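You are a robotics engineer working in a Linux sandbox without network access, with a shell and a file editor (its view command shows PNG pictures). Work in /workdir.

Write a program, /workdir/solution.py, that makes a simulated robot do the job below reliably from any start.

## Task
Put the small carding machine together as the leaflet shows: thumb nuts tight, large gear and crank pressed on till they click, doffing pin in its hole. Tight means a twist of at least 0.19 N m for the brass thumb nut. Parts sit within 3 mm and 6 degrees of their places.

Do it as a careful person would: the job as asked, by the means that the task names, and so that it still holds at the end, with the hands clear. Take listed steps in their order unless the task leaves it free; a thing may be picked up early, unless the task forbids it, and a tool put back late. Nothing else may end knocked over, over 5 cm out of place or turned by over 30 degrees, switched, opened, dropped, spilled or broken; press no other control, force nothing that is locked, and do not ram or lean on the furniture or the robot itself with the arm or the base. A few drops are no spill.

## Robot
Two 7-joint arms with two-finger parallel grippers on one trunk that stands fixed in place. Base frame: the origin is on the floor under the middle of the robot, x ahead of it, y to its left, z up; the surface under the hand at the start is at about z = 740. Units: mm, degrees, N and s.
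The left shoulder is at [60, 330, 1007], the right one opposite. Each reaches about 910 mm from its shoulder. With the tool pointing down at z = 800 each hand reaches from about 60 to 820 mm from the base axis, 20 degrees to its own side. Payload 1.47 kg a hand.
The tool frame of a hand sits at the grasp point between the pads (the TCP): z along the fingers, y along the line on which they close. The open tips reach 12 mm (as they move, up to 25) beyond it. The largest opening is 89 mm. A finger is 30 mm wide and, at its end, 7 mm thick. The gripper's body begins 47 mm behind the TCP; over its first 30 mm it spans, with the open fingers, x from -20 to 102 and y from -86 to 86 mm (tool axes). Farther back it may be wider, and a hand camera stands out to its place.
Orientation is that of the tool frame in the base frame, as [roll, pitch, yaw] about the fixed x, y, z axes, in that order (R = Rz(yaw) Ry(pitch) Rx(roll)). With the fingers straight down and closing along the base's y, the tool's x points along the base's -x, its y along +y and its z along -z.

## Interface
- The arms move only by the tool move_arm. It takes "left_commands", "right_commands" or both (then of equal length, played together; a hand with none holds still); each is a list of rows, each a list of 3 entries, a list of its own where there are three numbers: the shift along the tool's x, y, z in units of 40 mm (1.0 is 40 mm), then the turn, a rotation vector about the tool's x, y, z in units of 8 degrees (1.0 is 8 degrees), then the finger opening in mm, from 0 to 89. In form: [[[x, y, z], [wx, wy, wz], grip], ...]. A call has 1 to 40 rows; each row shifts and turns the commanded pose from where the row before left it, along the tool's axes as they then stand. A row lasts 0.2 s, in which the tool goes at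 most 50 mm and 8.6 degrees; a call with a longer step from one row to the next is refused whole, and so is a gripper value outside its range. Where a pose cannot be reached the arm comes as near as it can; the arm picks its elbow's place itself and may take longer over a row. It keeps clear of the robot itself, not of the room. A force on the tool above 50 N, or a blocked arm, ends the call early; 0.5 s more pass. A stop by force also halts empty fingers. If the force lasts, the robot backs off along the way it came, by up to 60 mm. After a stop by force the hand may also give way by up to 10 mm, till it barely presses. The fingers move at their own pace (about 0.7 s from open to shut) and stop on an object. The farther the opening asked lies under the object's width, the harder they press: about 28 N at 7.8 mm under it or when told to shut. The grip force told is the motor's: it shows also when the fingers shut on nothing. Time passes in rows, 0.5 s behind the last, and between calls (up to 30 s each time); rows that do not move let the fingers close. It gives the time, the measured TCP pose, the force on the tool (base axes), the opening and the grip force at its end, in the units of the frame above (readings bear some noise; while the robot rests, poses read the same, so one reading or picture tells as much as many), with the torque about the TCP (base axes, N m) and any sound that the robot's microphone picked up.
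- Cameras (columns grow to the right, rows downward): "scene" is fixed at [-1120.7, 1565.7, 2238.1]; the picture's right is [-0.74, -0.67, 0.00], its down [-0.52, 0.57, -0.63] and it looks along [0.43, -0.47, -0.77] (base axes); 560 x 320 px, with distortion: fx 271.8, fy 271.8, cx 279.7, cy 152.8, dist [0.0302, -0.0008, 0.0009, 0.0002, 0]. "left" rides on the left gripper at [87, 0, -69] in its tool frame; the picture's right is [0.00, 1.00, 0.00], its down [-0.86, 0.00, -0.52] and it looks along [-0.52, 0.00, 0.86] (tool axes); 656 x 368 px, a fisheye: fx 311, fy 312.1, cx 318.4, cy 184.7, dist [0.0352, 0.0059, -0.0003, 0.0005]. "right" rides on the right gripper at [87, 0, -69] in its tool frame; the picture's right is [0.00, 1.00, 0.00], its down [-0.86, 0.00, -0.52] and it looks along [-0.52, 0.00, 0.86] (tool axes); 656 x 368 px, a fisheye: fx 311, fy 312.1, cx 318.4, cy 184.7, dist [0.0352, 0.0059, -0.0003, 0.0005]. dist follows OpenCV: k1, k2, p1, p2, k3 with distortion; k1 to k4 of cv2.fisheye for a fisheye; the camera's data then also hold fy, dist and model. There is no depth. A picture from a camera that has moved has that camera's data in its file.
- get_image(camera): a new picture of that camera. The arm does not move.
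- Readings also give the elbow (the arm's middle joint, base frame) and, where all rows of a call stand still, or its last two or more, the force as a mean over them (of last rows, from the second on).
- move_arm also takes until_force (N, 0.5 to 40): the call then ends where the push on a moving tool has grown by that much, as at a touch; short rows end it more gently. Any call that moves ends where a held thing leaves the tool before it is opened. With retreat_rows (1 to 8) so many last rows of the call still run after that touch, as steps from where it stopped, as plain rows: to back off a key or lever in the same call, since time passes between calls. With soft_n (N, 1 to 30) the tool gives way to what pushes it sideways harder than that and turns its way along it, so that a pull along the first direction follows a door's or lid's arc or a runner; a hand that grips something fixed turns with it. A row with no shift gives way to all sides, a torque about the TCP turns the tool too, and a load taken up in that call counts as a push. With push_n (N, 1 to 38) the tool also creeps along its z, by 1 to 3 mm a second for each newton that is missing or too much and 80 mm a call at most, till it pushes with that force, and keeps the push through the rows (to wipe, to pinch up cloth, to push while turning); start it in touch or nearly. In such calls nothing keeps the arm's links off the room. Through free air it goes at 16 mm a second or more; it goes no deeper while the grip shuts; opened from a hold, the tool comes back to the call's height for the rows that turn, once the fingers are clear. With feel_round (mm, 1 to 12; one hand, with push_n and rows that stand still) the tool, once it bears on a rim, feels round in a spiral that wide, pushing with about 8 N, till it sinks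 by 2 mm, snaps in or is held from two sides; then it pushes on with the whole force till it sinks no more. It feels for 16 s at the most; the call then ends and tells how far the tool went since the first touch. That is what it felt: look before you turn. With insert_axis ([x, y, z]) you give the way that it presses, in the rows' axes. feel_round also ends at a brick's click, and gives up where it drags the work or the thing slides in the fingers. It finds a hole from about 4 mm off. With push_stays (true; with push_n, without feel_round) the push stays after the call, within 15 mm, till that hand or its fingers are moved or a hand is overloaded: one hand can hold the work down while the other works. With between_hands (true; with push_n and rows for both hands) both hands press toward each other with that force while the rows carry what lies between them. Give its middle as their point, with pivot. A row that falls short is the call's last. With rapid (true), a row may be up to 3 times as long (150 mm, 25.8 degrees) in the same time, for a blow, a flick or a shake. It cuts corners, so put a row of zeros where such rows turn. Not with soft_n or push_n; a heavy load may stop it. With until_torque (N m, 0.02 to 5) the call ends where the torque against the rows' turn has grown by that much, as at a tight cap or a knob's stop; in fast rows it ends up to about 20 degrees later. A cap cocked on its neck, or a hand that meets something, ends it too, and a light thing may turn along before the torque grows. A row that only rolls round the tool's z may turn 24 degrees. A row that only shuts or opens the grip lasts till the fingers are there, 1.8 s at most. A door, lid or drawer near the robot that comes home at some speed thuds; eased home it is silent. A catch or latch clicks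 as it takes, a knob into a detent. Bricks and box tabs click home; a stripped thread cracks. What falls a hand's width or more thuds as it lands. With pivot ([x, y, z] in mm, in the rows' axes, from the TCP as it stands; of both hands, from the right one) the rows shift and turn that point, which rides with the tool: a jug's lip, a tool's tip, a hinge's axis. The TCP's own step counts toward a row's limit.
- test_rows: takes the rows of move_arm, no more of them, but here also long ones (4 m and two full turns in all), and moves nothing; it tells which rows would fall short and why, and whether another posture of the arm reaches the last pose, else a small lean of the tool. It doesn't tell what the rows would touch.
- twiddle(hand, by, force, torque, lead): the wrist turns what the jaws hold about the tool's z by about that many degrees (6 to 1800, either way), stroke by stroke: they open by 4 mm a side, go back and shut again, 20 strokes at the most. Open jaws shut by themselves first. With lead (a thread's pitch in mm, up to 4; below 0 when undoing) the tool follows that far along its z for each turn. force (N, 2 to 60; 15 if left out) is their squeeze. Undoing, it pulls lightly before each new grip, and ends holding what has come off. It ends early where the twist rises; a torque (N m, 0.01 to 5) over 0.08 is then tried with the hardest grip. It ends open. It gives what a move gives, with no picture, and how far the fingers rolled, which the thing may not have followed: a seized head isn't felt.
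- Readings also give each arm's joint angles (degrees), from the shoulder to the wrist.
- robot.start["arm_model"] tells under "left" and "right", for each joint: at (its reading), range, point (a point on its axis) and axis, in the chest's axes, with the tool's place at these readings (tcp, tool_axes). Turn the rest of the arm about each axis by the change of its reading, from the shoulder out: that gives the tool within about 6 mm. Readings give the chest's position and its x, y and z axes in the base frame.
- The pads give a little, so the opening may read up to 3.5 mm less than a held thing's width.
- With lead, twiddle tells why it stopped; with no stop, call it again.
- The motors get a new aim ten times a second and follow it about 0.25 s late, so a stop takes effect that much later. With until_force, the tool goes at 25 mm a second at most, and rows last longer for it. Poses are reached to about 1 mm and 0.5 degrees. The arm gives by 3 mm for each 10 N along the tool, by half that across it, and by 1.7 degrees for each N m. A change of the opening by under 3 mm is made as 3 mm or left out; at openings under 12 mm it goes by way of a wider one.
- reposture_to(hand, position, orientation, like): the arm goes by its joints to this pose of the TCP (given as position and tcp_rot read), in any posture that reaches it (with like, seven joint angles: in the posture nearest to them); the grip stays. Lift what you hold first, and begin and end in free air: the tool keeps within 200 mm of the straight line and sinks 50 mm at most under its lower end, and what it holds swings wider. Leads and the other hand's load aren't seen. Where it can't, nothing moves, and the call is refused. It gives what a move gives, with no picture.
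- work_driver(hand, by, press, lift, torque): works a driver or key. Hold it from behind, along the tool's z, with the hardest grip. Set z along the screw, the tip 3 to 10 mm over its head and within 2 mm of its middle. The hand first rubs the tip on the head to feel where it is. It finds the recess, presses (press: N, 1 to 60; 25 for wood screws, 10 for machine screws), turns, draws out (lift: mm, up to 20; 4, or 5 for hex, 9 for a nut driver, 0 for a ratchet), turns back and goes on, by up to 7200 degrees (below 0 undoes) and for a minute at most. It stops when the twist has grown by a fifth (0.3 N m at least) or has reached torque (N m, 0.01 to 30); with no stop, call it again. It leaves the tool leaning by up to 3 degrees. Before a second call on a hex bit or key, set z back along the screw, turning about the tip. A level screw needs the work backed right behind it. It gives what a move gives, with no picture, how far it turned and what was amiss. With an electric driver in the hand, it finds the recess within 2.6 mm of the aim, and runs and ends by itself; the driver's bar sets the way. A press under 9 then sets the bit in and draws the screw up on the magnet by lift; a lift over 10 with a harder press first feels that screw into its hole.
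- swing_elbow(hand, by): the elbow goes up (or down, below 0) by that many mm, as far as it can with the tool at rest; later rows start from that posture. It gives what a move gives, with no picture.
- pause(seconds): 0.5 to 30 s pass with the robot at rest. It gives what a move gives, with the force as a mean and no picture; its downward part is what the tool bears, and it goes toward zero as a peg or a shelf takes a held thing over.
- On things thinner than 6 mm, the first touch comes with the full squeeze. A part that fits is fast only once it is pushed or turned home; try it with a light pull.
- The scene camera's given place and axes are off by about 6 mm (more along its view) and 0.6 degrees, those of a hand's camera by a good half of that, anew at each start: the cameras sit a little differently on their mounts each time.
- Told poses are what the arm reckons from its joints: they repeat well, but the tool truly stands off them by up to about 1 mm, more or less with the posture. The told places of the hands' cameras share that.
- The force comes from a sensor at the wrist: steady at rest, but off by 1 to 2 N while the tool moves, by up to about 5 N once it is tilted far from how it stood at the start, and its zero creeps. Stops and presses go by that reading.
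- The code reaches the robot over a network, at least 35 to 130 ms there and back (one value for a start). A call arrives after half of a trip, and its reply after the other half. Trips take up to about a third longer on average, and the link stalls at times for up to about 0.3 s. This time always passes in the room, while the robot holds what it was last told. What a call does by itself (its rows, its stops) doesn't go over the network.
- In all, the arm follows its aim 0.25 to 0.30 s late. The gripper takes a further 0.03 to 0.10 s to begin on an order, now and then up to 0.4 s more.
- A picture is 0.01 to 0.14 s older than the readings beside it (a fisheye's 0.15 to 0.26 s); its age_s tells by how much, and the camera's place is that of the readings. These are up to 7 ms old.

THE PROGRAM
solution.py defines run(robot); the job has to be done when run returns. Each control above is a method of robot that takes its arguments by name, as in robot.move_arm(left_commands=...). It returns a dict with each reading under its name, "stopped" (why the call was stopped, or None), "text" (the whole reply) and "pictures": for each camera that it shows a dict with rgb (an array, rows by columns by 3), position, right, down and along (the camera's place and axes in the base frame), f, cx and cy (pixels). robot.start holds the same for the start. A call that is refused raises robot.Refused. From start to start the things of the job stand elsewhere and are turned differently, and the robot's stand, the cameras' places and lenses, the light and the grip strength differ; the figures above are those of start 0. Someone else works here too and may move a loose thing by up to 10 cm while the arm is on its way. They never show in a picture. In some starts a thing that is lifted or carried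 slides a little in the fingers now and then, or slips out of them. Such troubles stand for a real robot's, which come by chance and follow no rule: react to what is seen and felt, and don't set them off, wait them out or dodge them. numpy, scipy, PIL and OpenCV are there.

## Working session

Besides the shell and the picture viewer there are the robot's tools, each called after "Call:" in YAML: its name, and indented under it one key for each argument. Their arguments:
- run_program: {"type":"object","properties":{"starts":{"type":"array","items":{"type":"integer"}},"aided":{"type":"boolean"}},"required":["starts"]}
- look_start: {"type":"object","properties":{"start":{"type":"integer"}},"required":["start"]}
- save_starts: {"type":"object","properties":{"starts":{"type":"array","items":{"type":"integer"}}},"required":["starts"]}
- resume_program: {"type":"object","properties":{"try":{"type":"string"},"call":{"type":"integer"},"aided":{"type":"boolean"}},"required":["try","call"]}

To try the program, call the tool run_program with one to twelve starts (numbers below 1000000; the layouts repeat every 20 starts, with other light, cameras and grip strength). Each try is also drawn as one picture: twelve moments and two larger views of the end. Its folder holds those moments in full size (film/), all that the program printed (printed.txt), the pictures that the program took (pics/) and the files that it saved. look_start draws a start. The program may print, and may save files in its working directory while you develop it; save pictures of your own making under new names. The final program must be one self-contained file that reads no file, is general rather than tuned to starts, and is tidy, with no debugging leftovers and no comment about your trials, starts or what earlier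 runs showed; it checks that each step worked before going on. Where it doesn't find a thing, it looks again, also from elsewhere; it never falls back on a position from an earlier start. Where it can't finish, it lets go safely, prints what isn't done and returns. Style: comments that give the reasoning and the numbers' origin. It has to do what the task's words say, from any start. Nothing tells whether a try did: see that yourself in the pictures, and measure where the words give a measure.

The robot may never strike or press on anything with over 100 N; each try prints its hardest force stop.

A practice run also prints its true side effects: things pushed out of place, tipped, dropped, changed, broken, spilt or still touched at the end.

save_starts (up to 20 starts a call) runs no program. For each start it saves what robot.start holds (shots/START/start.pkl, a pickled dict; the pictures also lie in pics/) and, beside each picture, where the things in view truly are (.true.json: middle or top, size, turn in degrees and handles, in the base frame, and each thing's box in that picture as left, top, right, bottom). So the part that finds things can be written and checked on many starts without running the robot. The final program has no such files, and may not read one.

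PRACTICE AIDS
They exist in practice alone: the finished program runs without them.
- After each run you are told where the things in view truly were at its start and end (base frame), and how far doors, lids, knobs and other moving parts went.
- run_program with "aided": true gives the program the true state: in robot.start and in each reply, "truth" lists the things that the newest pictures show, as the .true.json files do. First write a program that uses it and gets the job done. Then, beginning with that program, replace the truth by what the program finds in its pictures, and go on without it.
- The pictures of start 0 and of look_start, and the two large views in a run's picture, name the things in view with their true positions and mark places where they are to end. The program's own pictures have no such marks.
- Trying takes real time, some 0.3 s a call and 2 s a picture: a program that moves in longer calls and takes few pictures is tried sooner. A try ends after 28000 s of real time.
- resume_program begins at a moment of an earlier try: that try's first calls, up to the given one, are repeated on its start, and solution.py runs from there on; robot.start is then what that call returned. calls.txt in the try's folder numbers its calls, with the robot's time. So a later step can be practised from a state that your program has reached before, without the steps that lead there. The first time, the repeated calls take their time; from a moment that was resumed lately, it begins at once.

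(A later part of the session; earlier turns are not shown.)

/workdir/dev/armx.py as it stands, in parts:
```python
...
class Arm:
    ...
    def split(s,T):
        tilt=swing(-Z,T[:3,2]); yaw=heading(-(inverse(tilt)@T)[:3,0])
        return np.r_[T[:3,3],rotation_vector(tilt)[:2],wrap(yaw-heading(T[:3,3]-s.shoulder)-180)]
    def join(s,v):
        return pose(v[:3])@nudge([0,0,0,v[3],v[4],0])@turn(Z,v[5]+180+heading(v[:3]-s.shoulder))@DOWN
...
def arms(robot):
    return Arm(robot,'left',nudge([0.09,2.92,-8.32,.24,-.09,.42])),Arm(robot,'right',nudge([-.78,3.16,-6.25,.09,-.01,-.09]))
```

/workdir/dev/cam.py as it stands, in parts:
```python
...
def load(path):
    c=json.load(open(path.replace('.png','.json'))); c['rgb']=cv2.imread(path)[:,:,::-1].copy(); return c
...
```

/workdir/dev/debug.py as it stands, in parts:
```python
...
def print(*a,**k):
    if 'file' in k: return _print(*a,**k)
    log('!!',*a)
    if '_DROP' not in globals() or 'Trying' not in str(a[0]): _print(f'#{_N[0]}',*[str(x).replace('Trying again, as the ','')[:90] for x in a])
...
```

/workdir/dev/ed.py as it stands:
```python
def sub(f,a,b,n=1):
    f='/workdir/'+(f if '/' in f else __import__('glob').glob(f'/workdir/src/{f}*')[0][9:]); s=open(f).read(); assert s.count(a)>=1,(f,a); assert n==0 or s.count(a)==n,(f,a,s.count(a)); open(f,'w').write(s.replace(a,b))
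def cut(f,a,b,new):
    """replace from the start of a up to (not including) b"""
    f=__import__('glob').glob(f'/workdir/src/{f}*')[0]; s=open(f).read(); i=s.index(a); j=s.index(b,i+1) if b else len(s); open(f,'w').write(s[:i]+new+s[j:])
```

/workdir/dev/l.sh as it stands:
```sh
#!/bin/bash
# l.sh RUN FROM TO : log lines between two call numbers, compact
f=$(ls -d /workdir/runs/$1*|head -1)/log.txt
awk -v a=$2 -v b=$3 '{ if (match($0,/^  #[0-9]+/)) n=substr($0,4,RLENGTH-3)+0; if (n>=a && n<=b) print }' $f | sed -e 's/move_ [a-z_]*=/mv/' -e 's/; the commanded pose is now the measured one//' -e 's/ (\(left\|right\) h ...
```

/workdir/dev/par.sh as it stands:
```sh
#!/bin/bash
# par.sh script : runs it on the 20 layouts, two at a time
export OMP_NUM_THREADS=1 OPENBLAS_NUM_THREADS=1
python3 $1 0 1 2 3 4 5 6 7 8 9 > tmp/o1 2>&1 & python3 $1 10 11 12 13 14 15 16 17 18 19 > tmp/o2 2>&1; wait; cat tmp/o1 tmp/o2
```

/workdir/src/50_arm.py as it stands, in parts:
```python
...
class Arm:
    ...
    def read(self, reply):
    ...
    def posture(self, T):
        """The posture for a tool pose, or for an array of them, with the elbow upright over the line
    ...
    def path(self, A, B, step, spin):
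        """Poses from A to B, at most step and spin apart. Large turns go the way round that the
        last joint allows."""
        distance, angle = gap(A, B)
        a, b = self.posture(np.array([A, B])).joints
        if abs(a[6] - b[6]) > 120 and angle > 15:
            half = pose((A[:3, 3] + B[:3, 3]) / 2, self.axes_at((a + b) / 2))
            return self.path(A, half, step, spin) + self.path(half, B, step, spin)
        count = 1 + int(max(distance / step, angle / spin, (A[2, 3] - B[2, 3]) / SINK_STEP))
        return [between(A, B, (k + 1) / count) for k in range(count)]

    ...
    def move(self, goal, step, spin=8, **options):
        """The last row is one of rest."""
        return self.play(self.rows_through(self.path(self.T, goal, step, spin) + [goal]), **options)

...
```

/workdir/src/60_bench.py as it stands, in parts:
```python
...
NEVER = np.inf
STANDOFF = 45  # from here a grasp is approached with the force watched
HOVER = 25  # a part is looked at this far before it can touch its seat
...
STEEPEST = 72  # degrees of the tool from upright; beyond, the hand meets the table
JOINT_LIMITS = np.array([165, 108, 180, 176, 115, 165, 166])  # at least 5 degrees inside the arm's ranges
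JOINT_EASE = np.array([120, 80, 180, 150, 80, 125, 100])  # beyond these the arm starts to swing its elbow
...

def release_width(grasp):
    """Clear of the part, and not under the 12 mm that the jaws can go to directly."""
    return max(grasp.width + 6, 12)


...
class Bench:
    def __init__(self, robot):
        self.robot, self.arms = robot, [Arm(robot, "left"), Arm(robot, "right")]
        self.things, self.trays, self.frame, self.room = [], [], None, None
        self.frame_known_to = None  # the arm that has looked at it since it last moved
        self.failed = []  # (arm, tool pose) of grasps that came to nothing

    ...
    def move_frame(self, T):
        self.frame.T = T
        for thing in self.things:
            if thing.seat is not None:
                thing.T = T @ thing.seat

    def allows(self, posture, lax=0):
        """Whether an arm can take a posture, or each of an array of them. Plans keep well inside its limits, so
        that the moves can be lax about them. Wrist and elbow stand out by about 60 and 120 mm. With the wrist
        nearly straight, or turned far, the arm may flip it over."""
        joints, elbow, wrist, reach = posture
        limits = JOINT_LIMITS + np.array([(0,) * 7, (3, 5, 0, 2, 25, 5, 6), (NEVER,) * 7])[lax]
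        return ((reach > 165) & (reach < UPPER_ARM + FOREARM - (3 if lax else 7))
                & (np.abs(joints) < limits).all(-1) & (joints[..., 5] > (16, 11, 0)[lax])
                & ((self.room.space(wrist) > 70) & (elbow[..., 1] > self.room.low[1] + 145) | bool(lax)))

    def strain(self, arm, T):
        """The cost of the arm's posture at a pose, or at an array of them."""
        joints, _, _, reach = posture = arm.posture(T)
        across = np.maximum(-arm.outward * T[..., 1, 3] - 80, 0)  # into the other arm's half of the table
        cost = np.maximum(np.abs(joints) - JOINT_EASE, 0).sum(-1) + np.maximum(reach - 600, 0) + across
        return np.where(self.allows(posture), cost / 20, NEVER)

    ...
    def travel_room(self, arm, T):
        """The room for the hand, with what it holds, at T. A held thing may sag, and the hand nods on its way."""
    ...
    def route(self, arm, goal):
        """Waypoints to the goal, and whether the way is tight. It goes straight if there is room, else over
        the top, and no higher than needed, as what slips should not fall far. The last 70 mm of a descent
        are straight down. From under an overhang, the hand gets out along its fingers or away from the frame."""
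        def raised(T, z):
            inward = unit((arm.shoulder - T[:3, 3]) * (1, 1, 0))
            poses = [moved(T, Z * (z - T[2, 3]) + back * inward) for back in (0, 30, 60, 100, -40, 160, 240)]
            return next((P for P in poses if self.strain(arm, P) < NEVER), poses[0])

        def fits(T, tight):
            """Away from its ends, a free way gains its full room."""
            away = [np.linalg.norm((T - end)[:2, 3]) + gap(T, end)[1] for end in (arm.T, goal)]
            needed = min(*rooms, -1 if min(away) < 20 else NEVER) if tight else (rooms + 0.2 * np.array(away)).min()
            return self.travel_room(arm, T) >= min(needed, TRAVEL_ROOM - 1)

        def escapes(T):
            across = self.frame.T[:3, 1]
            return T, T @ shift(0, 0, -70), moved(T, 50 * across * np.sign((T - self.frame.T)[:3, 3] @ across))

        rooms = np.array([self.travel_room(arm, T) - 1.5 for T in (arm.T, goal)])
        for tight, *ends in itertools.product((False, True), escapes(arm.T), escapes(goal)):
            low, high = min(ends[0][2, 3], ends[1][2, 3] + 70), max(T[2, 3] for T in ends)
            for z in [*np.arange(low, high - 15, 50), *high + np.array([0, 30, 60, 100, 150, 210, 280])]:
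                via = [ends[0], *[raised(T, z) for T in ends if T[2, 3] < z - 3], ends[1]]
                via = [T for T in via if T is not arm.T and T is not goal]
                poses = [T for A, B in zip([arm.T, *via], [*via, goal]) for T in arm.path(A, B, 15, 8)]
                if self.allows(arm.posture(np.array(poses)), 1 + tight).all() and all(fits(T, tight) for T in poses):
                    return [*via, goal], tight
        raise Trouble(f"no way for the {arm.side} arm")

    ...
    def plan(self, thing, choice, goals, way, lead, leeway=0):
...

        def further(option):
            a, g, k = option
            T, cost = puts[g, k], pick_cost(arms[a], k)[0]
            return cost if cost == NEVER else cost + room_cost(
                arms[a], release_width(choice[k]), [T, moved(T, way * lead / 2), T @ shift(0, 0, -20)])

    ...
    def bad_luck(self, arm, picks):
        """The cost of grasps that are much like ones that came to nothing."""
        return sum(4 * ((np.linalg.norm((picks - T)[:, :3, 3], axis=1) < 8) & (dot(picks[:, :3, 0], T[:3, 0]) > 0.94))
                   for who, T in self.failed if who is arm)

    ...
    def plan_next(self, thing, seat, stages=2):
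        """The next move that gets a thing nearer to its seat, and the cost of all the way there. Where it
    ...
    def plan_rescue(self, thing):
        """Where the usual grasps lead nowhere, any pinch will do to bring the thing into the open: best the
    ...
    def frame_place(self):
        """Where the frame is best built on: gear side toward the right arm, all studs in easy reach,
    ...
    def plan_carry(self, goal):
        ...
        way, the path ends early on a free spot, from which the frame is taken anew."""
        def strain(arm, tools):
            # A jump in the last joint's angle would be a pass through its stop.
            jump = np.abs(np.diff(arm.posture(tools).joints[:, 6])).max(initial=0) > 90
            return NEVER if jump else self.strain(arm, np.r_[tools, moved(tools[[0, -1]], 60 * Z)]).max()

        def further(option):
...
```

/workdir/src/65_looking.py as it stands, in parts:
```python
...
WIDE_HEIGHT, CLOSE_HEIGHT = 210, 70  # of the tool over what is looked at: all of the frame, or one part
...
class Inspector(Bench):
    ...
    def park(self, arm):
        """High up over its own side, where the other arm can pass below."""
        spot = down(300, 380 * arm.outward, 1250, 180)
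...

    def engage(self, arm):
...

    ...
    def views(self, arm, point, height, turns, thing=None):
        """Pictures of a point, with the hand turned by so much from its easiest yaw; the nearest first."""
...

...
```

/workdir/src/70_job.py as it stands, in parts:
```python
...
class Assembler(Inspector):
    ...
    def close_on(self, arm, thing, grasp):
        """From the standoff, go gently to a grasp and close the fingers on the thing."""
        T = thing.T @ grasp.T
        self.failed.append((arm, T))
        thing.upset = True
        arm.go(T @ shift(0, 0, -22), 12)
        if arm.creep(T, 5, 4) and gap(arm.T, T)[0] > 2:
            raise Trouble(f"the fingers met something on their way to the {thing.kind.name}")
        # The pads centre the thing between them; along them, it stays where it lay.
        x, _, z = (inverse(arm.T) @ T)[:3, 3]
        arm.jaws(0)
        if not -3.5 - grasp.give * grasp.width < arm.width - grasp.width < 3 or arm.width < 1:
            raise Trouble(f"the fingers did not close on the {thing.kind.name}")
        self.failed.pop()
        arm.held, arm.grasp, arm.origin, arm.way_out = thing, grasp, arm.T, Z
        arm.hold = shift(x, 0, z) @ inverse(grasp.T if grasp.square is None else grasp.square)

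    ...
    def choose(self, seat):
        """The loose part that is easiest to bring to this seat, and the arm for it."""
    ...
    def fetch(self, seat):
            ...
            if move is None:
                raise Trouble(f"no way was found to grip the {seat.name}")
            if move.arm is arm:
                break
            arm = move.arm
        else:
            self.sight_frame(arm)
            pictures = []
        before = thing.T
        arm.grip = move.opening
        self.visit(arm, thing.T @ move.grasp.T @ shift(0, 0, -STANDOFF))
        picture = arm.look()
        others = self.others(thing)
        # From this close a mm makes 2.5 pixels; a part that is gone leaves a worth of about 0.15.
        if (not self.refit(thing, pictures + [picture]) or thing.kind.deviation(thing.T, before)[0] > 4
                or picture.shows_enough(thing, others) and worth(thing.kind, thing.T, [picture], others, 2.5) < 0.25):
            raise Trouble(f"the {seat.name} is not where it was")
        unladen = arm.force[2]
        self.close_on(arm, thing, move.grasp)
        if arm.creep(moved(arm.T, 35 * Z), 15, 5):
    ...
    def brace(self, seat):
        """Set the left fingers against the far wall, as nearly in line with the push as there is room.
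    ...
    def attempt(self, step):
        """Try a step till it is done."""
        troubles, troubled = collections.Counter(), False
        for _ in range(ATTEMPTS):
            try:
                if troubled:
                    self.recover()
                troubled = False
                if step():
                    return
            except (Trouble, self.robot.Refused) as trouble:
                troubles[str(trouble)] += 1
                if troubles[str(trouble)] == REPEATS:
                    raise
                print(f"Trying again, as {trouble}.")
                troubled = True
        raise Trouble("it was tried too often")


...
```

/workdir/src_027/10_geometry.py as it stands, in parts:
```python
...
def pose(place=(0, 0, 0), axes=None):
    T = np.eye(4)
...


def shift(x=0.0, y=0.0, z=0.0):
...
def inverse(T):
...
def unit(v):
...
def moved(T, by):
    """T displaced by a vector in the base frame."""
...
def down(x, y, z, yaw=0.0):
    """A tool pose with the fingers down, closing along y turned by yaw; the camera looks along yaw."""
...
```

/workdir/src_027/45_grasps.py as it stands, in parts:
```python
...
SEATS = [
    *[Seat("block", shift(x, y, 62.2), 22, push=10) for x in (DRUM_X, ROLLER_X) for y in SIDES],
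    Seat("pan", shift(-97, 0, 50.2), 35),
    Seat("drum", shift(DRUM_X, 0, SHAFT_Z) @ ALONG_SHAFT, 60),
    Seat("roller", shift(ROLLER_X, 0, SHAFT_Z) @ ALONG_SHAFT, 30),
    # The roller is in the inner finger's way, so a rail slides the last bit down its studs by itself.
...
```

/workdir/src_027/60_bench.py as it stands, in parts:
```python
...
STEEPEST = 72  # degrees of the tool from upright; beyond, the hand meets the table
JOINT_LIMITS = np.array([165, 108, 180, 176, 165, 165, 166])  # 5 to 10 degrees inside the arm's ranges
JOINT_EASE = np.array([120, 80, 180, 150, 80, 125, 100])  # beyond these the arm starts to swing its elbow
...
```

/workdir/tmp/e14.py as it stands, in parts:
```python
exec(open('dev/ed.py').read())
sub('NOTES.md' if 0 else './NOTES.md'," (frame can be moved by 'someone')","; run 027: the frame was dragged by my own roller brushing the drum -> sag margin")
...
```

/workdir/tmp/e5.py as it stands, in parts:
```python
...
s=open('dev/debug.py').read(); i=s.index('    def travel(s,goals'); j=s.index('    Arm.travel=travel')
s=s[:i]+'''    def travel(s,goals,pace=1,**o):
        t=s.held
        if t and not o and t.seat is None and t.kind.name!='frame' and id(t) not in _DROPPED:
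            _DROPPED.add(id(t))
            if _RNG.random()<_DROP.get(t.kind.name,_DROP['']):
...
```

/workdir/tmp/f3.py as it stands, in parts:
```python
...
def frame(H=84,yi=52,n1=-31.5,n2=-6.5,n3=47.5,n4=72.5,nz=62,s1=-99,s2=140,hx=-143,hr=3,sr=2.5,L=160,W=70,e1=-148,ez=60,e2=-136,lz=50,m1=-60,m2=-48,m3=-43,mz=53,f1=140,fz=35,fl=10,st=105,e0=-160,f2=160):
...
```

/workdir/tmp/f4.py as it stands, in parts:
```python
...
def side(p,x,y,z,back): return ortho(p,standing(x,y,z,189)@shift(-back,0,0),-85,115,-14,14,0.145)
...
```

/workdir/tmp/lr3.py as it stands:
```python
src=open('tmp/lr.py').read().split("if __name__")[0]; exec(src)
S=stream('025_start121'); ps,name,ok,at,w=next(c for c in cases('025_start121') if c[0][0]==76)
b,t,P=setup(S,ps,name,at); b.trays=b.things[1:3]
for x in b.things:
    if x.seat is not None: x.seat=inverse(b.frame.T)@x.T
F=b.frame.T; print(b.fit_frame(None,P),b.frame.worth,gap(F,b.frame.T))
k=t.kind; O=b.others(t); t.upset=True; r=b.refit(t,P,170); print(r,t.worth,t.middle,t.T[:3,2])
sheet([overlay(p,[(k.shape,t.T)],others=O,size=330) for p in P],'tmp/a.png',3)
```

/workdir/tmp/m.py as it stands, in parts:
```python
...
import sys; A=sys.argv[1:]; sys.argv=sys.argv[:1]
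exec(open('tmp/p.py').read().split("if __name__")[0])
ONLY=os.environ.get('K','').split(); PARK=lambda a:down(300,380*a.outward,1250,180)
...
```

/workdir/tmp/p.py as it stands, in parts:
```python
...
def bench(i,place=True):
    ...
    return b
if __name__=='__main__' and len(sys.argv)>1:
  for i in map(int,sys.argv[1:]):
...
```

```bash
cd /workdir && W=210 dev/l.sh 027_start156 689 830 | sed -e 's/ F \[[^]]*\]//' | cut -c1-170
```

```text
confirm nut [0.1,0.3,-0.5,-0,0,-0] w 0.45
confirm nut [-0.2,0.3,-1.4,-1.2,0.5,-0] w 0.48
== STEP 13 nut call 689 real 2472 cpu 151
  #690 t1557 l repos [442.8,108.1,934.9] [-179.8,-0.2,6.8] w 38.8 0.2 q [32,-3,-1,126,0,57,37]
  #691 t1559 l repos [421.5,189.3,924.1] [180,0,15.9] w 38.8 0 q [22,-13,-1,138,0,55,37]
  #692 t1560 l repos [399.6,271.7,912.1] [179.8,0,25.3] w 38.8 0.1 q [9,-20,1,147,0,53,35]
  #693 t1562 l mv6 [399.9,274.1,842.7] [180,0.1,25.7] w 39.1 0 q [9,-12,1,152,0,40,35]
  #695 t1565 l repos [399.4,273,842.5] [179.9,0.1,-44.7] w 38.8 0 q [11,-12,-1,152,0,40,-35]
  #696 t1566 l mv2 [399.3,272.7,842.5] [179.9,0.1,-44.6] w 38.8 0.1 q [11,-12,-1,152,0,40,-35]
refit nut True <[408.8,273.1,752.7] hx-86.6 z[-0.998,-0.059,-0]> by [0.2,-0.1,-0.3,0.1,-0.8,0.5] w 0.64 [0.63,0.57]
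  #698 t1576 l repos [398.7,281.8,842.7] [-170.9,6.9,-69.8] w 38.8 0.1 q [10,-14,2,156,-18,36,-44]
  #699 t1578 l repos [398.4,289.4,842.7] [-166.4,13.8,-87.1] w 38.8 0.1 q [12,-17,1,160,-33,31,-48]
  #700 t1579 l repos [397.5,295.3,842.4] [-164.4,21.9,-104.9] w 38.8 0.1 q [11,-20,0,164,-51,26,-52]
  #701 t1580 l repos [397,300,842] [-164.1,26.8,-115.7] w 39.1 0 q [7,-21,1,167,-64,21,-53]
  #702 t1581 l repos [397.6,303.8,842.3] [-165.2,31.6,-126.9] w 38.8 0.1 q [3,-22,1,168,-79,17,-52]
  #703 t1582 l repos [397.7,307.6,842.5] [-167.1,36.1,-138.7] w 38.8 0.1 q [0,-22,0,168,-100,13,-46]
  #704 t1584 l repos [397.7,309.2,842.8] [-168.5,37.6,-143.2] w 38.8 0 q [-6,-21,5,167,-108,10,-42]
  #705 t1584 l repos [397.1,310.5,842.6] [-169.7,38.8,-147.8] w 38.8 0.1 q [-7,-21,6,166,-117,9,-38]
  #706 t1586 l repos [397.3,313.2,842.9] [-172.3,41.5,-156.8] w 38.8 0.2 q [-11,-20,11,164,-138,7,-23]
  #707 t1587 l repos [397.1,314.4,842.7] [-174.2,42.5,-161.6] w 38.8 0 q [-14,-20,16,163,-149,6,-13]
  #708 t1594 l repos [396.8,315.6,842.3] [-175.9,43.3,-166.5] w 39.1 0 q [-41,-29,63,162,160,6,61]
  #709 t1595 l repos [396.5,317.2,843.1] [-178.2,44.2,-171.7] w 38.8 0 q [-35,-26,53,162,167,7,44]
  #710 t1596 l repos [396.5,318.7,842.8] [-179.9,45,-176.5] w 38.8 0.1 q [-25,-23,36,163,175,8,24]
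  #711 t1604 l repos [377,319,824.5] [180,44.8,-176.7] w 38.8 0.1 q [-9,-21,14,168,-172,12,1]
  #712 t1605 l repos [366.5,320,814.4] [179.9,44.8,-176.7] w 39.1 0 q [-3,-20,7,170,-169,15,-5]
  #713 t1606 l repos [356.9,320,805.7] [179.9,44.8,-176.7] w 39.1 0 q [2,-20,0,172,-167,17,-9]
  #714 t1607 l repos [356.8,295.2,805.8] [179.8,44.8,-176.7] w 38.8 0 q [7,-20,0,173,-156,18,-16]
  #715 t1608 l repos [356.9,269.6,805.4] [179.8,44.9,-176.7] w 38.8 0 q [12,-19,1,172,-144,20,-22]
  #716 t1609 l mv2 [356.8,269.7,805.5] [179.9,44.9,-176.7] w 38.8 0.1 q [12,-20,1,172,-145,20,-21]
refit nut True <[408.8,273.1,752.6] hx-86.4 z[-0.998,-0.063,-0]> by [0,0,-0,0,-0,0.2] w 0.6 [0.63,0.59,0.54]
  #718 t1611 l mv3 [373.1,271.3,789] [179.9,44.9,-176.7] w 38.8 0 q [14,-11,0,169,-150,25,-16]
  #719 t1613 l mv7 until_f=5 [388.2,271.5,774.2] [-180,45.1,-176.4] w 38.8 0 q [15,-4,0,166,-153,28,-11]
  #720 t1614 l mv2 [388.1,271.6,774.2] [180,45.1,-176.3] w 25.5 27.6 q [15,-4,0,166,-153,28,-11]
  #721 t1617 l mv9 until_f=15 [388.3,271.5,809.2] [-180,45.1,-176.4] w 25.5 27.7 q [12,-14,-1,167,-148,20,-20]
fetched nut left final False tilt 45.1 goal <[500,-185,740] hx90 z[0,0,1]>
  #722 t1620 l repos [388.5,308.5,809.1] [-180,45.1,-176.3] w 25.5 28.2 q [4,-14,-1,167,-162,18,-12]
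  #723 t1621 l repos [388,321.1,809.5] [-180,45.1,-176.3] w 25.5 27.9 q [4,-15,-3,167,-167,18,-10]
  #724 reposture_to REFUSED it found no way there; nothing moved
  #725 t1622 l mv2 [388.2,321,839.4] [-180,45.1,-176.4] w 25.5 28.2 q [1,-21,-2,166,-164,10,-14]
  #726 reposture_to REFUSED it found no way there; nothing moved
  #727 t1623 l mv2 [388.2,322,854.5] [180,45.1,-176.3] w 25.5 28.5 q [-1,-24,-1,165,-162,6,-17]
  #728 reposture_to REFUSED it found no way there; nothing moved
  #729 t1624 l mv2 [388.3,320.5,869.1] [-180,45.1,-176.4] w 25.5 27.7 q [-3,-27,1,164,-160,2,-19]
  #730 reposture_to REFUSED it found no way there; nothing moved
  #731 t1626 l mv2 [387.7,322.1,884.5] [180,45.1,-176.3] w 25.5 27.9 q [-5,-30,2,163,-159,-2,-20]
  #732 reposture_to REFUSED it found no way there; nothing moved
  #733 t1627 l mv2 [388.5,320.7,899.3] [180,45.1,-176.3] w 25.5 27.8 q [-8,-32,5,162,-158,-6,-21]
  #734 reposture_to REFUSED it found no way there; nothing moved
  #735 t1628 l mv2 [388.1,321.6,914.1] [180,45.1,-176.3] w 25.5 27.8 q [-10,-34,6,160,-157,-9,-21]
  #736 reposture_to REFUSED it found no way there; nothing moved
  #737 t1630 l mv2 [388,321.4,929.2] [-180,45.1,-176.4] w 25.5 28.3 q [-12,-36,7,159,-157,-13,-22]
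  #738 reposture_to REFUSED it found no way there; nothing moved
  #739 t1631 l mv2 [388.2,321.7,959.7] [180,45.1,-176.3] w 25.5 27.9 q [-16,-38,10,155,-156,-19,-21]
  #740 reposture_to REFUSED it found no way there; nothing moved
  #741 t1632 l mv2 [392.2,299.8,959.2] [-172.1,44.3,-165.4] w 25.5 27.7 q [-20,-39,17,154,-150,-20,-15]
  #742 reposture_to REFUSED it found no way there; nothing moved
  #743 t1633 l mv2 [394.8,287.2,959.9] [-168.6,43.7,-160.2] w 25.5 28.2 q [-23,-39,21,154,-147,-21,-12]
  #744 reposture_to REFUSED it found no way there; nothing moved
  #745 t1634 l mv2 [395.7,277.3,959.6] [-165.1,42.7,-154.7] w 25.5 27.9 q [-26,-40,26,153,-144,-22,-8]
  #746 reposture_to REFUSED it found no way there; nothing moved
  #747 t1636 l mv2 [398.8,265,959.3] [-161.4,41.2,-149.3] w 25.5 28.3 q [-28,-41,30,152,-141,-23,-4]
  #748 reposture_to REFUSED it found no way there; nothing moved
  #749 t1637 l mv2 [399.9,254,960] [-158.3,40.3,-144.6] w 25.5 27.9 q [-30,-42,33,152,-138,-23,-1]
  #750 reposture_to REFUSED it found no way there; nothing moved
  #751 t1638 l mv2 [402.7,242.9,959.4] [-155.5,38.2,-140.3] w 25.5 28 q [-32,-42,36,151,-136,-24,3]
  #752 reposture_to REFUSED it found no way there; nothing moved
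  #753 t1640 l mv2 [406.4,220.3,960] [-150.6,34.5,-131.6] w 25.5 28 q [-37,-45,44,149,-131,-27,11]
  #754 reposture_to REFUSED it found no way there; nothing moved
  #755 t1641 l mv2 [409.8,197.8,959.5] [-145.8,30.2,-123.5] w 25.5 27.4 q [-41,-48,49,148,-126,-30,19]
  #756 reposture_to REFUSED it found no way there; nothing moved
  #757 t1642 l mv3 [416.9,163.9,959.5] [-141.5,23,-113.1] w 25.5 28.2 q [-48,-53,57,143,-121,-35,33]
  #758 reposture_to REFUSED it found no way there; nothing moved
  #759 t1644 l mv3 [424.1,118.7,959.8] [-137.5,12.7,-101.2] w 25.5 28 q [-53,-60,64,136,-115,-42,52]
  #760 reposture_to REFUSED it found no way there; nothing moved
  #761 t1645 l mv4 [432.9,73.9,959.1] [-136.3,1.5,-89.2] w 25.5 27.8 q [-59,-67,68,128,-112,-49,75]
  #762 reposture_to REFUSED it found no way there; nothing moved
  #763 t1647 l mv3 [441.3,29.2,959.8] [-137,-9.9,-78.5] w 25.5 28.3 q [-64,-72,70,119,-109,-54,96]
  #764 reposture_to REFUSED it found no way there; nothing moved
  #765 t1648 l mv4 [450.3,-28,958.8] [-141.5,-23.1,-62.9] w 25.5 28.1 q [-70,-79,71,105,-108,-61,126]
  #766 reposture_to REFUSED it found no way there; nothing moved
  #767 t1650 l mv4 [461.6,-83.3,959.6] [-150.3,-34.5,-44.7] w 25.5 27.5 q [-78,-83,70,89,-106,-67,156]
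  #768 reposture_to REFUSED it found no way there; nothing moved
  #769 t1651 l mv4 [467.2,-119.5,959.3] [-159.2,-39.9,-30.4] w 25.5 27.9 q [-88,-92,57,76,-93,-79,175] left hand out of reach,approached as far as the arm can: row 3 (row
!! Trying again,as the left arm did not get through: out of reach.
  #770 t1653 l mv10 until_f=15 [465.9,-120.5,984.4] [-158.5,-39.7,-31.4] w 25.5 28.3 q [-90,-90,54,72,-93,-82,175] left hand out of reach,approached as far as the arm can
  #771 t1657 l mv6 until_f=9 [456.4,-71.2,983.4] [-148.8,-30.2,-51.7] w 25.5 28.1 q [-82,-89,59,91,-95,-78,142]
  #772 t1658 l repos [455.9,-71.8,984.5] [-148.4,-29.9,-52] w 25.5 27.9 q [-82,-89,59,91,-96,-78,142]
  #773 t1661 l mv7 until_f=9 [444.9,-12.2,983.5] [-142.7,-16.2,-72.1] w 25.5 28 q [-75,-84,62,107,-99,-74,107]
  #774 t1662 l repos [444.5,-13.6,984.1] [-142.5,-15.7,-72.1] w 25.5 28 q [-75,-83,63,106,-100,-73,107]
  #775 t1665 l mv6 until_f=9 [434.9,37.3,985] [-142.4,-3.2,-86.7] w 25.5 28.2 q [-72,-78,63,116,-104,-71,80]
  #776 t1666 l repos [434.7,36.2,984.6] [-142.3,-3.2,-86.7] w 25.5 27.8 q [-71,-76,64,116,-105,-69,80]
  #777 t1669 l mv6 until_f=9 [425.7,85.4,984] [-144.3,9.2,-102] w 25.5 28 q [-68,-71,63,124,-109,-65,54]
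  #778 reposture_to REFUSED it found no way there; nothing moved
  #779 t1670 l mv2 until_f=9 [424.9,85.6,984.9] [-144.3,9.2,-102] w 25.5 28 q [-68,-71,63,124,-109,-65,54]
  #780 t1673 l mv6 until_f=9 [415.2,134.6,984] [-147.7,19.3,-118.2] w 25.5 28.2 q [-63,-65,59,134,-111,-60,26]
  #781 reposture_to REFUSED it found no way there; nothing moved
  #782 t1674 l mv2 until_f=9 [415.3,134.4,983.9] [-147.7,19.4,-118.2] w 25.5 27.6 q [-63,-65,59,134,-111,-60,26]
  #783 t1677 l mv6 until_f=9 [405.7,182.4,984.4] [-154.9,29.1,-136] w 25.5 28 q [-59,-59,53,141,-115,-54,1]
  #784 reposture_to REFUSED it found no way there; nothing moved
  #785 t1678 l mv2 until_f=9 [405.9,183.5,984.4] [-154.9,29,-136] w 25.5 28.1 q [-59,-59,53,141,-115,-54,0]
  #786 t1681 l mv6 until_f=9 [395.3,232.7,984.6] [-166.5,39.6,-156.3] w 25.5 28.2 q [-52,-56,43,149,-119,-46,-25]
  #787 reposture_to REFUSED it found no way there; nothing moved
  #788 t1682 l mv2 until_f=9 [396.7,232.2,984.8] [-166.5,39.6,-156.2] w 25.5 28.3 q [-52,-56,43,149,-119,-46,-25]
  #789 t1684 l mv4 until_f=9 [389.2,261.8,984.4] [-176.4,44.2,-171.1] w 25.5 28.3 q [-47,-54,35,154,-120,-40,-42]
  #790 reposture_to REFUSED it found no way there; nothing moved
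  #791 t1686 l mv2 until_f=9 [390.4,261.9,984.5] [-176.3,44.2,-171] w 25.5 28.1 q [-47,-54,35,154,-120,-40,-42]
  #792 t1687 l mv2 until_f=9 [388.2,271.8,984.2] [-179.5,45.1,-175.9] w 25.5 28.2 q [-45,-53,32,156,-121,-38,-48]
  #793 reposture_to REFUSED it found no way there; nothing moved
  #794 t1688 l mv2 until_f=9 [388.4,271.7,984.1] [179.8,45.2,-176.4] w 25.5 28.2 q [-45,-53,32,156,-121,-38,-48]
  #795 t1689 l mv2 [388.4,271.7,984.2] [179.8,45.3,-176.4] w 25.5 27.6 q [-45,-53,32,156,-121,-38,-48]
  #796 t1698 l mv40 until_f=4.8 [386.1,272.1,789.6] [179.7,45.3,-176.6] w 25.5 27.9 q [29,-9,-18,167,-149,26,-19]
  #797 t1700 l mv6 until_f=4.8 [385.7,271.9,774] [179.7,45.3,-176.5] w 25.5 27.6 q [31,-5,-17,167,-152,30,-13] STOP 5: touch
  #798 t1701 l mv2 [385.8,271.9,774] [179.7,45.3,-176.5] w 32 0 q [31,-5,-17,167,-152,29,-13]
  #799 t1703 l mv5 [354.3,269.5,805.4] [179.7,45.3,-176.5] w 32 0.1 q [26,-21,-15,174,-141,24,-29]
  #800 t1704 l repos [370.3,247.3,816.6] [-178.2,42,-170.8] w 32 0.1 q [25,-19,-10,170,-124,20,-38]
  #801 t1705 l repos [385.8,224.4,827.1] [-176.5,39,-165.9] w 32 0.1 q [27,-17,-9,166,-106,20,-49]
  #802 t1706 l repos [393.9,213.5,832.7] [-175.8,37,-163.3] w 32 0.1 q [28,-16,-8,164,-96,19,-55]
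  #803 t1708 l repos [409.8,191,843.9] [-175,33.6,-158.7] w 32 0.1 q [30,-13,-7,160,-78,21,-65]
  #804 t1709 l repos [425.7,168.6,855.8] [-174,29.8,-154] w 32 0 q [34,-11,-7,155,-61,24,-74]
  #805 t1710 l repos [441.1,145.9,866.3] [-173.9,26.1,-150.2] w 32 0.1 q [37,-8,-7,149,-48,27,-81]
  #806 t1711 l repos [465.4,112.1,883.6] [-174.1,20.8,-143.9] w 32 0 q [39,-2,-6,138,-32,34,-87]
  #807 t1712 l repos [489.1,78.4,899.9] [-174.5,15.3,-137.7] w 32 0.1 q [40,4,-5,126,-20,42,-90]
  #808 t1713 l repos [519.9,33.3,922.2] [-176.5,8.6,-129.9] w 32 0 q [39,14,-4,108,-9,54,-90]
  #809 t1715 l repos [544,0.4,938.5] [-178.3,3.5,-124.2] w 32 0.2 q [36,22,0,93,-4,63,-87]
  #810 t1716 l repos [559.6,-21.9,950.4] [-179.7,0,-120.2] w 32 0.1 q [35,28,1,81,0,70,-85]
  #811 t1717 l mv2 [559.3,-21.7,950.4] [-179.7,0,-120.3] w 32 0.2 q [35,28,1,82,0,70,-85]
  #813 t1721 l repos [560,-23,949.8] [-180,-0.1,49.9] w 32 0 q [36,29,-1,81,1,70,85]
  #814 t1722 l mv2 [560.2,-22.8,949.8] [-180,-0.1,49.8] w 32 0.1 q [36,29,-1,81,0,70,85]
frame left True <[559.4,-21.9,740] hx-0 z[0,-0,1]> by [-0.4,0.4,-0,0,0,-0.1] w 0.72
  #816 t1724 l repos [531.8,29,943.8] [179.9,-0.2,45.8] w 32 0 q [34,18,-2,98,0,64,78]
  #817 t1725 l repos [510.4,66.8,938.1] [-180,-0.2,42.6] w 32 0.1 q [32,11,-2,108,0,61,73]
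  #818 t1726 l repos [474.9,132,929.8] [179.9,-0.2,36.9] w 32 0 q [29,0,-3,123,0,56,63]
  #819 t1727 l repos [439.9,195.8,921.7] [179.7,-0.1,31.6] w 32 0 q [20,-10,0,135,0,54,51]
  #820 t1729 l repos [397.2,273.5,911.8] [179.6,0,25.5] w 32 0 q [9,-21,0,148,1,53,34]
  #821 t1730 l mv6 [397.5,272.3,841.3] [-179.7,-0.1,25.5] w 32 0.1 q [9,-12,1,153,0,39,35]
  #823 t1733 l repos [397.6,272.7,841.4] [-179.9,-0.1,-44.6] w 32 0 q [12,-12,-2,153,-1,39,-34]
  #824 t1734 l mv2 [397.6,272.6,841.4] [-179.9,-0.1,-44.5] w 32 0 q [12,-12,-2,153,-1,39,-34]
refit nut True <[406.5,273.5,752.7] hx-86.3 z[-0.998,-0.064,-0]> by [0.1,0.1,0.2,-0.2,0.3,-0] w 0.68 [0.68,0.6]
!! Trying again,as no way for the left arm.
  #826 t1747 l repos [444.3,187.5,872.6] [-179.9,-0.1,-66.4] w 32 0 q [18,-4,2,138,0,46,-46]
  #827 t1748 l repos [485,113.9,900.1] [179.9,-0.1,-85.7] w 32 0 q [22,6,5,122,-1,53,-58]
  #828 t1749 l repos [511.7,64.8,917.9] [179.9,0.1,-98.3] w 32 0.1 q [29,13,1,109,0,58,-68]
  #829 t1750 l repos [538.7,15.6,936.7] [180,0,-110.9] w 32 0 q [30,21,4,94,-2,64,-77]
  #830 t1751 l repos [559.5,-21.4,950.1] [-180,-0.2,-120.1] w 32 0 q [35,28,0,81,0,70,-85]
```

```bash
cd /workdir && cat > tmp/e15.py <<'E'
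exec(open('dev/ed.py').read())
sub('60','176, 115, 165, 166])  # at least 5 degrees inside','176, 165, 165, 166])  # 5 to 10 degrees inside')
sub('60','(3, 5, 0, 2, 25, 5, 6)','(3, 5, 0, 2, 3, 5, 6)')
sub('60','''With the wrist
        nearly straight, or turned far, the arm may flip it over."""''','''With the wrist
        nearly straight, the arm may flip it over."""''')
sub('60','''                if self.allows(arm.posture(np.array(poses)), 1 + tight).all() and all(fits(T, tight) for T in poses):''',
'''                postures = arm.posture(np.array(poses))
                if self.allows(postures, 1 + tight).all() and smooth(postures) and all(fits(T, tight) for T in poses):''')
sub('60','for back in (0, 30, 60, 100, -40, 160, 240)]','for back in (0, 30, 60, 100, -40, -80, -130, 160, 240)]')
sub('60','''def release_width(grasp):''','''def smooth(postures):
    """A jump in a joint's angle from one posture to the next would be a pass through its stop."""
    return np.abs(np.diff(postures.joints, axis=0)).max(initial=0) < 180


def release_width(grasp):''')
cut('60','''        def strain(arm, tools):
            # A jump''','''        def further(option):
            path, pair''','''        def strain(arm, tools):
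            return self.strain(arm, np.r_[tools, moved(tools[[0, -1]], 60 * Z)]).max() if smooth(arm.posture(tools)) else NEVER

''')
sub('60','''self.failed = []  # (arm, tool pose) of grasps that came to nothing''','''self.tried = []  # (arm, tool pose) of the grasps that have been tried in this step''')
sub('60','''The cost of grasps that are much like ones that came to nothing.''','''The cost of grasps that are much like ones that have not got the step done.''')
sub('60','for who, T in self.failed if','for who, T in self.tried if')
sub('70','''        self.failed.append((arm, T))
''','')
sub('70','''        self.failed.pop()
''','')
sub('70','''        before = thing.T
        arm.grip = move.opening
''','''        before = thing.T
        self.tried.append((arm, thing.T @ move.grasp.T))
        arm.grip = move.opening
''')
sub('70','''        troubles, troubled = collections.Counter(), False
''','''        troubles, troubled, self.tried = collections.Counter(), False, []
''')
E
cat dev/ed.py; python3 tmp/e15.py && sed -n '/def plan_carry/,/def further/p' src/60_bench.py; grep -n "failed" src/*
```

```text
def sub(f,a,b,n=1):
    f='/workdir/'+(f if '/' in f else __import__('glob').glob(f'/workdir/src/{f}*')[0][9:]); s=open(f).read(); assert s.count(a)>=1,(f,a); assert n==0 or s.count(a)==n,(f,a,s.count(a)); open(f,'w').write(s.replace(a,b))
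def cut(f,a,b,new):
    """replace from the start of a up to (not including) b"""
    f=__import__('glob').glob(f'/workdir/src/{f}*')[0]; s=open(f).read(); i=s.index(a); j=s.index(b,i+1) if b else len(s); open(f,'w').write(s[:i]+new+s[j:])
    def plan_carry(self, goal):
        """The frame's path to its goal, and a grasp for each hand. Where the arms would cross on the
        way, the path ends early on a free spot, from which the frame is taken anew."""
        def strain(arm, tools):
            return self.strain(arm, np.r_[tools, moved(tools[[0, -1]], 60 * Z)]).max() if smooth(arm.posture(tools)) else NEVER

        def further(option):
```

```bash
cd /workdir && python3 - <<'E'
exec(open('dev/ed.py').read())
sub('50','if abs(a[6] - b[6]) > 120 and angle > 15:','if abs(a[6] - b[6]) > 120 and (angle > 15 or distance > 30):')
E
cat > tmp/w.py <<'E'
# whole job without robot: all routes, viewpoints, brace
import sys; A=sys.argv[1:]; sys.argv=sys.argv[:1]
exec(open('tmp/p.py').read().split("if __name__")[0])
PARK=lambda a:down(300,380*a.outward,1250,180)
class Fake:
    def __init__(s,eye): s.eye=eye
def dry(i):
    b=bench(i,False); out=[]; t0=time.time(); tt=[0,0]
    G=b.frame_place(); b.frame.T=G
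    def visit(arm,goal,by_feel=False):
        t1=time.time(); goals,tight=b.route(arm,goal); tt[0]+=time.time()-t1; tt[1]+=1
        if tight: out.append('TIGHT')
        put(arm,goal)
    def put(arm,T):
        arm.T=T; arm.width=arm.grasp.width if arm.held else arm.grip
        if arm.held: arm.held.T=T@arm.hold
    b.visit=visit
    for a in b.arms:
        a.look=lambda a=a:Fake((a.T@a.mount)[:3,3]); a.creep=lambda goal,*k,a=a:(put(a,goal),k[0]==3)[1]
    def sight(arm):
        if b.frame_known_to is not arm:
            b.engage(arm); b.views(arm,b.frame.T[:3,3],WIDE_HEIGHT,(-85,85)); b.frame_known_to=arm
    for seat in SEATS:
      b.tried=[]
      try:
        for k in range(4):
            t,arm=b.choose(seat); m,c=b.plan_next(t,seat); m=m or b.plan_rescue(t); arm=m.arm; sight(arm)
            mid=t.middle; b.views(arm,mid,CLOSE_HEIGHT+t.top-mid[2]+0.3*t.shape.radius,(-35,35),t)
            arm.grip=m.opening; T=t.T@m.grasp.T; visit(arm,T@shift(0,0,-STANDOFF))
            arm.held,arm.grasp,arm.hold=t,m.grasp,inverse(m.grasp.T if m.grasp.square is None else m.grasp.square); put(arm,moved(T,35*Z))
            way=b.frame.T[:3,:3]@seat.way
            if m.grasp.final and seat.way[1]:
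                b.brace(seat)
                if not b.bracing: out.append('UNBRACED')
                else: put(b.arms[0],moved(b.arms[0].T,11*b.frame.T[:3,1]))
            visit(arm,moved(m.goal@m.grasp.put,way*(seat.lead-seat.stop+HOVER) if m.grasp.final else 35*Z))
            arm.held=None; arm.grip=release_width(m.grasp); put(arm,m.goal@m.grasp.put@shift(0,0,-STANDOFF)); t.T=m.goal
            if m.grasp.final: out.append(f'{seat.name[:2]}{arm.side[0]}{c:.0f}' if c>4.5 or k else '.'); break
            out.append(f'{seat.name[:2].upper()}{arm.side[0]}{c:.0f}')
        t.seat=pose(-seat.way*seat.stop)@inverse(b.frame.T)@m.goal; b.move_frame(b.frame.T)
        if b.bracing:
            b.bracing=False; put(b.arms[0],moved(b.arms[0].T,60*Z+6*b.frame.T[:3,1])); b.park(b.arms[0]); b.frame_known_to=None
        sight(arm); b.views(arm,t.middle,CLOSE_HEIGHT+0.5*t.shape.radius+20,(-35,35),t)
      except (Trouble,AttributeError) as e:
        out.append(f'FAIL[{seat.name} {e} held={bool(arm.held)}]'); arm.held=None; t.seat=seat.T; b.move_frame(b.frame.T); b.bracing=False
        for a in b.arms: put(a,PARK(a))
    print(i,' '.join(out).replace('. ','.'),round(time.time()-t0),'s; routes',tt[1],round(tt[0]),'s',flush=True)
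for i in map(int,A): dry(i)
E
time timeout 570 python3 tmp/w.py 0 16
```

```text
0 .....drr9 .RAl6 ral0 ........por9 ... 66 s; routes 150 18 s
16 ...BLl8 bll0 .drr10 .RAl11 ral0 ral7 ...NUr28 nur1 ...por5 ... 87 s; routes 158 25 s
real	2m34.278s
user	2m33.595s
sys	0m0.136s
```

```bash
cd /workdir && python3 - <<'E'
exec(open('dev/ed.py').read())
sub('tmp/w.py',"t,arm=b.choose(seat); m,c=b.plan_next(t,seat); m=m or b.plan_rescue(t); arm=m.arm; sight(arm)","t,arm=b.choose(seat); sight(arm); m,c=b.plan_next(t,seat); m=m or b.plan_rescue(t); arm=m.arm; sight(arm)")
E
dev/par.sh tmp/w.py > tmp/w.out 2>&1; cat tmp/w.out
```

```text
Still running in the background as job /tmp/bash_jobs.1000/5a195757cad3 (pid 12481).
```

```bash
cd /workdir && cat tmp/w.out
```

```text
0 .....drr9 .............. 69 s; routes 146 25 s
1 .....drr8 ......NUl9 nul0 ..CRr9 crr3 .... 99 s; routes 154 24 s
2 .....drr8 .............. 65 s; routes 146 23 s
3 .....drr9 .........crr5 .... 62 s; routes 146 22 s
4 .....drr10 ......nur6 ....... 56 s; routes 146 24 s
5 ...BLl6 bll0 .drr8 ......NUl19 nul0 ..CRr29 CRr19 crr3 .... 112 s; routes 162 25 s
6 ...BLl8 bll0 .drr9 ......nur11 ...por7 ... 90 s; routes 150 24 s
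7 ...BLl7 bll1 .drr8 .............. 71 s; routes 150 24 s
8 .....drr9 ......nur14 ....... 66 s; routes 146 23 s
9 .....drr10 ......NUl24 nur1 ....... 95 s; routes 150 24 s
10 ...BLl6 bll0 .drr8 ......NUl13 nul0 ..CRr22 crr3 .... 79 s; routes 158 26 s
11 .....drr8 ..RAl10 ral0 ........... 80 s; routes 150 24 s
12 .....drr10 .....NUl16 nul0 NUl20 nur1 ....... 104 s; routes 154 25 s
13 ...blr5 .drr9 .....NUl9 nul0 NUr21 nur0 ...por7 ... 104 s; routes 160 26 s
14 .....drr9 ......NUl11 nul0 ....... 69 s; routes 150 23 s
15 .....drr8 .....NUl18 nul0 NUl11 FAIL[nut no way for the left arm held=False] ....... 95 s; routes 147 22 s
16 ...BLl8 bll0 .drr10 ......NUr28 nur1 ...por5 ... 78 s; routes 154 24 s
17 .....drr9 ......NUl16 nul0 ....... 75 s; routes 150 23 s
18 .....drr10 .............. 73 s; routes 146 22 s
19 .....drr8 .............. 66 s; routes 146 23 s
```

```bash
cd /workdir && cat > tmp/w2.py <<'E'
import sys
src=open('tmp/w.py').read().replace("out.append(f'FAIL","import traceback; traceback.print_exc(limit=-4); pickle.dump((arm.side,arm.T,arm.grip,LAST[0],[(x.kind.name,x.T,x.seat) for x in b.things]),open('tmp/fail.pkl','wb')); return; out.append(f'FAIL").replace("t1=time.time(); goals,","LAST[:]=[goal]; t1=time.time(); goals,").replace("class Fake","LAST=[]\nclass Fake")
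exec(src)
E
python3 tmp/w2.py 15; cat > tmp/w3.py <<'E'
import sys; A=sys.argv[1:]; sys.argv=sys.argv[:1]
exec(open('tmp/p.py').read().split("if __name__")[0])
np.set_printoptions(precision=1,suppress=True,linewidth=200)
b=bench(int(A[0])); side,T,grip,goal,th=pickle.load(open('tmp/fail.pkl','rb'))
for t,(n,U,s) in zip(b.things,th): t.T=U; t.seat=s
arm=b.arms[side=='right']; arm.T=T; arm.grip=arm.width=grip
for P in T,goal: print(P[:3,3],P[:3,2],P[:3,0],arm.posture(P).joints,arm.posture(P).reach,b.travel_room(arm,P))
for P in arm.path(T,goal,15,8): print(P[:3,3],arm.posture(P).joints,round(b.travel_room(arm,P),1))
E
python3 tmp/w3.py 15
```

```text
[450.9 551.5 813.6] [ 0.5 -0.1 -0.9] [-0.8  0.2 -0.5] [-33.2   5.9  -0.  143.1  66.7  24.   71.1] 326.88863039791096 15
[475.  545.  834.4] [-0. -0. -1.] [ 0.5  0.9 -0. ] [-27.4  10.6  -0.  127.7   0.   41.8  35. ] 398.3865038481898 15
[452.6 551.  815.1] [-33.8   6.3  -0.  141.9  60.   25.9  69.9] 12.9
[454.3 550.5 816.5] [-34.2   6.7  -0.  140.7  53.8  27.8  68.3] 4.8
[456.  550.1 818. ] [-34.3   7.1  -0.  139.3  47.9  29.6  66.5] -0.7
[457.8 549.6 819.5] [-34.4   7.5  -0.  137.9  42.4  31.4  64.4] -3.6
[459.5 549.2 821. ] [-34.2   8.   -0.  136.4  37.3  33.1  62.1] -3.7
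[461.2 548.7 822.5] [-33.9   8.5  -0.  135.   32.4  34.7  59.6] -1.0
[462.9 548.2 824. ] [-33.4   8.9  -0.  133.6  27.8  36.2  56.9] -3.7
[464.7 547.8 825.4] [-32.8   9.4  -0.  132.3  23.4  37.5  54.1] -4.9
[466.4 547.3 826.9] [-32.    9.7  -0.  131.1  19.2  38.7  51.2] -3.8
[468.1 546.8 828.4] [-31.2  10.1  -0.  130.1  15.2  39.7  48.1] -0.2
[469.8 546.4 829.9] [-30.3  10.3  -0.  129.2  11.3  40.6  45. ] 2.0
[471.6 545.9 831.4] [-29.4  10.5  -0.  128.5   7.4  41.2  41.7] 5.5
[473.3 545.5 832.9] [-28.4  10.6  -0.  128.    3.7  41.6  38.4] 11.4
[475.  545.  834.4] [-27.4  10.6  -0.  127.7   0.   41.8  35. ] 15Traceback (most recent call last):
  File "all", line 1687, in views
  File "all", line 1680, in view
  File "<string>", line 12, in visit
  File "all", line 1386, in route
Trouble: no way for the left arm
```

```bash
cd /workdir && python3 - <<'E'
exec(open('dev/ed.py').read())
sub('60','''            across = self.frame.T[:3, 1]
            return T, T @ shift(0, 0, -70), moved(T, 50 * across * np.sign((T - self.frame.T)[:3, 3] @ across))
''','''            across, away = self.frame.T[:3, 1], (T - self.frame.T)[:3, 3] * (1, 1, 0)
            return (T, T @ shift(0, 0, -70), moved(T, 50 * across * np.sign(away @ across)), moved(T, 70 * (Z - unit(away))))
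''')
sub('60','''From under an overhang, the hand gets out along its fingers or away from the frame."""''','''From under an overhang, the hand gets out along its fingers or away from the frame;
        from beside a wall, toward the frame."""''')
E
grep -n "def unit" -A3 src/10*; (python3 tmp/w.py 15 &  python3 tmp/lr3.py; wait)
```

```text
49:def unit(v):
50-    v = np.asarray(v, float)
51-    return v / (np.linalg.norm(v, axis=-1, keepdims=True) + 1e-12)
52-
True 0.6632458187868299 (np.float64(19.613321447015476), np.float64(7.1986261790778645))
True 0.33957234471321274 [538.07  33.16 785.71] [-0.69 -0.53 -0.49]
15 .....drr8 .....NUl18 nul0 NUl11 nul0 ....... 98 s; routes 154 29 s
```

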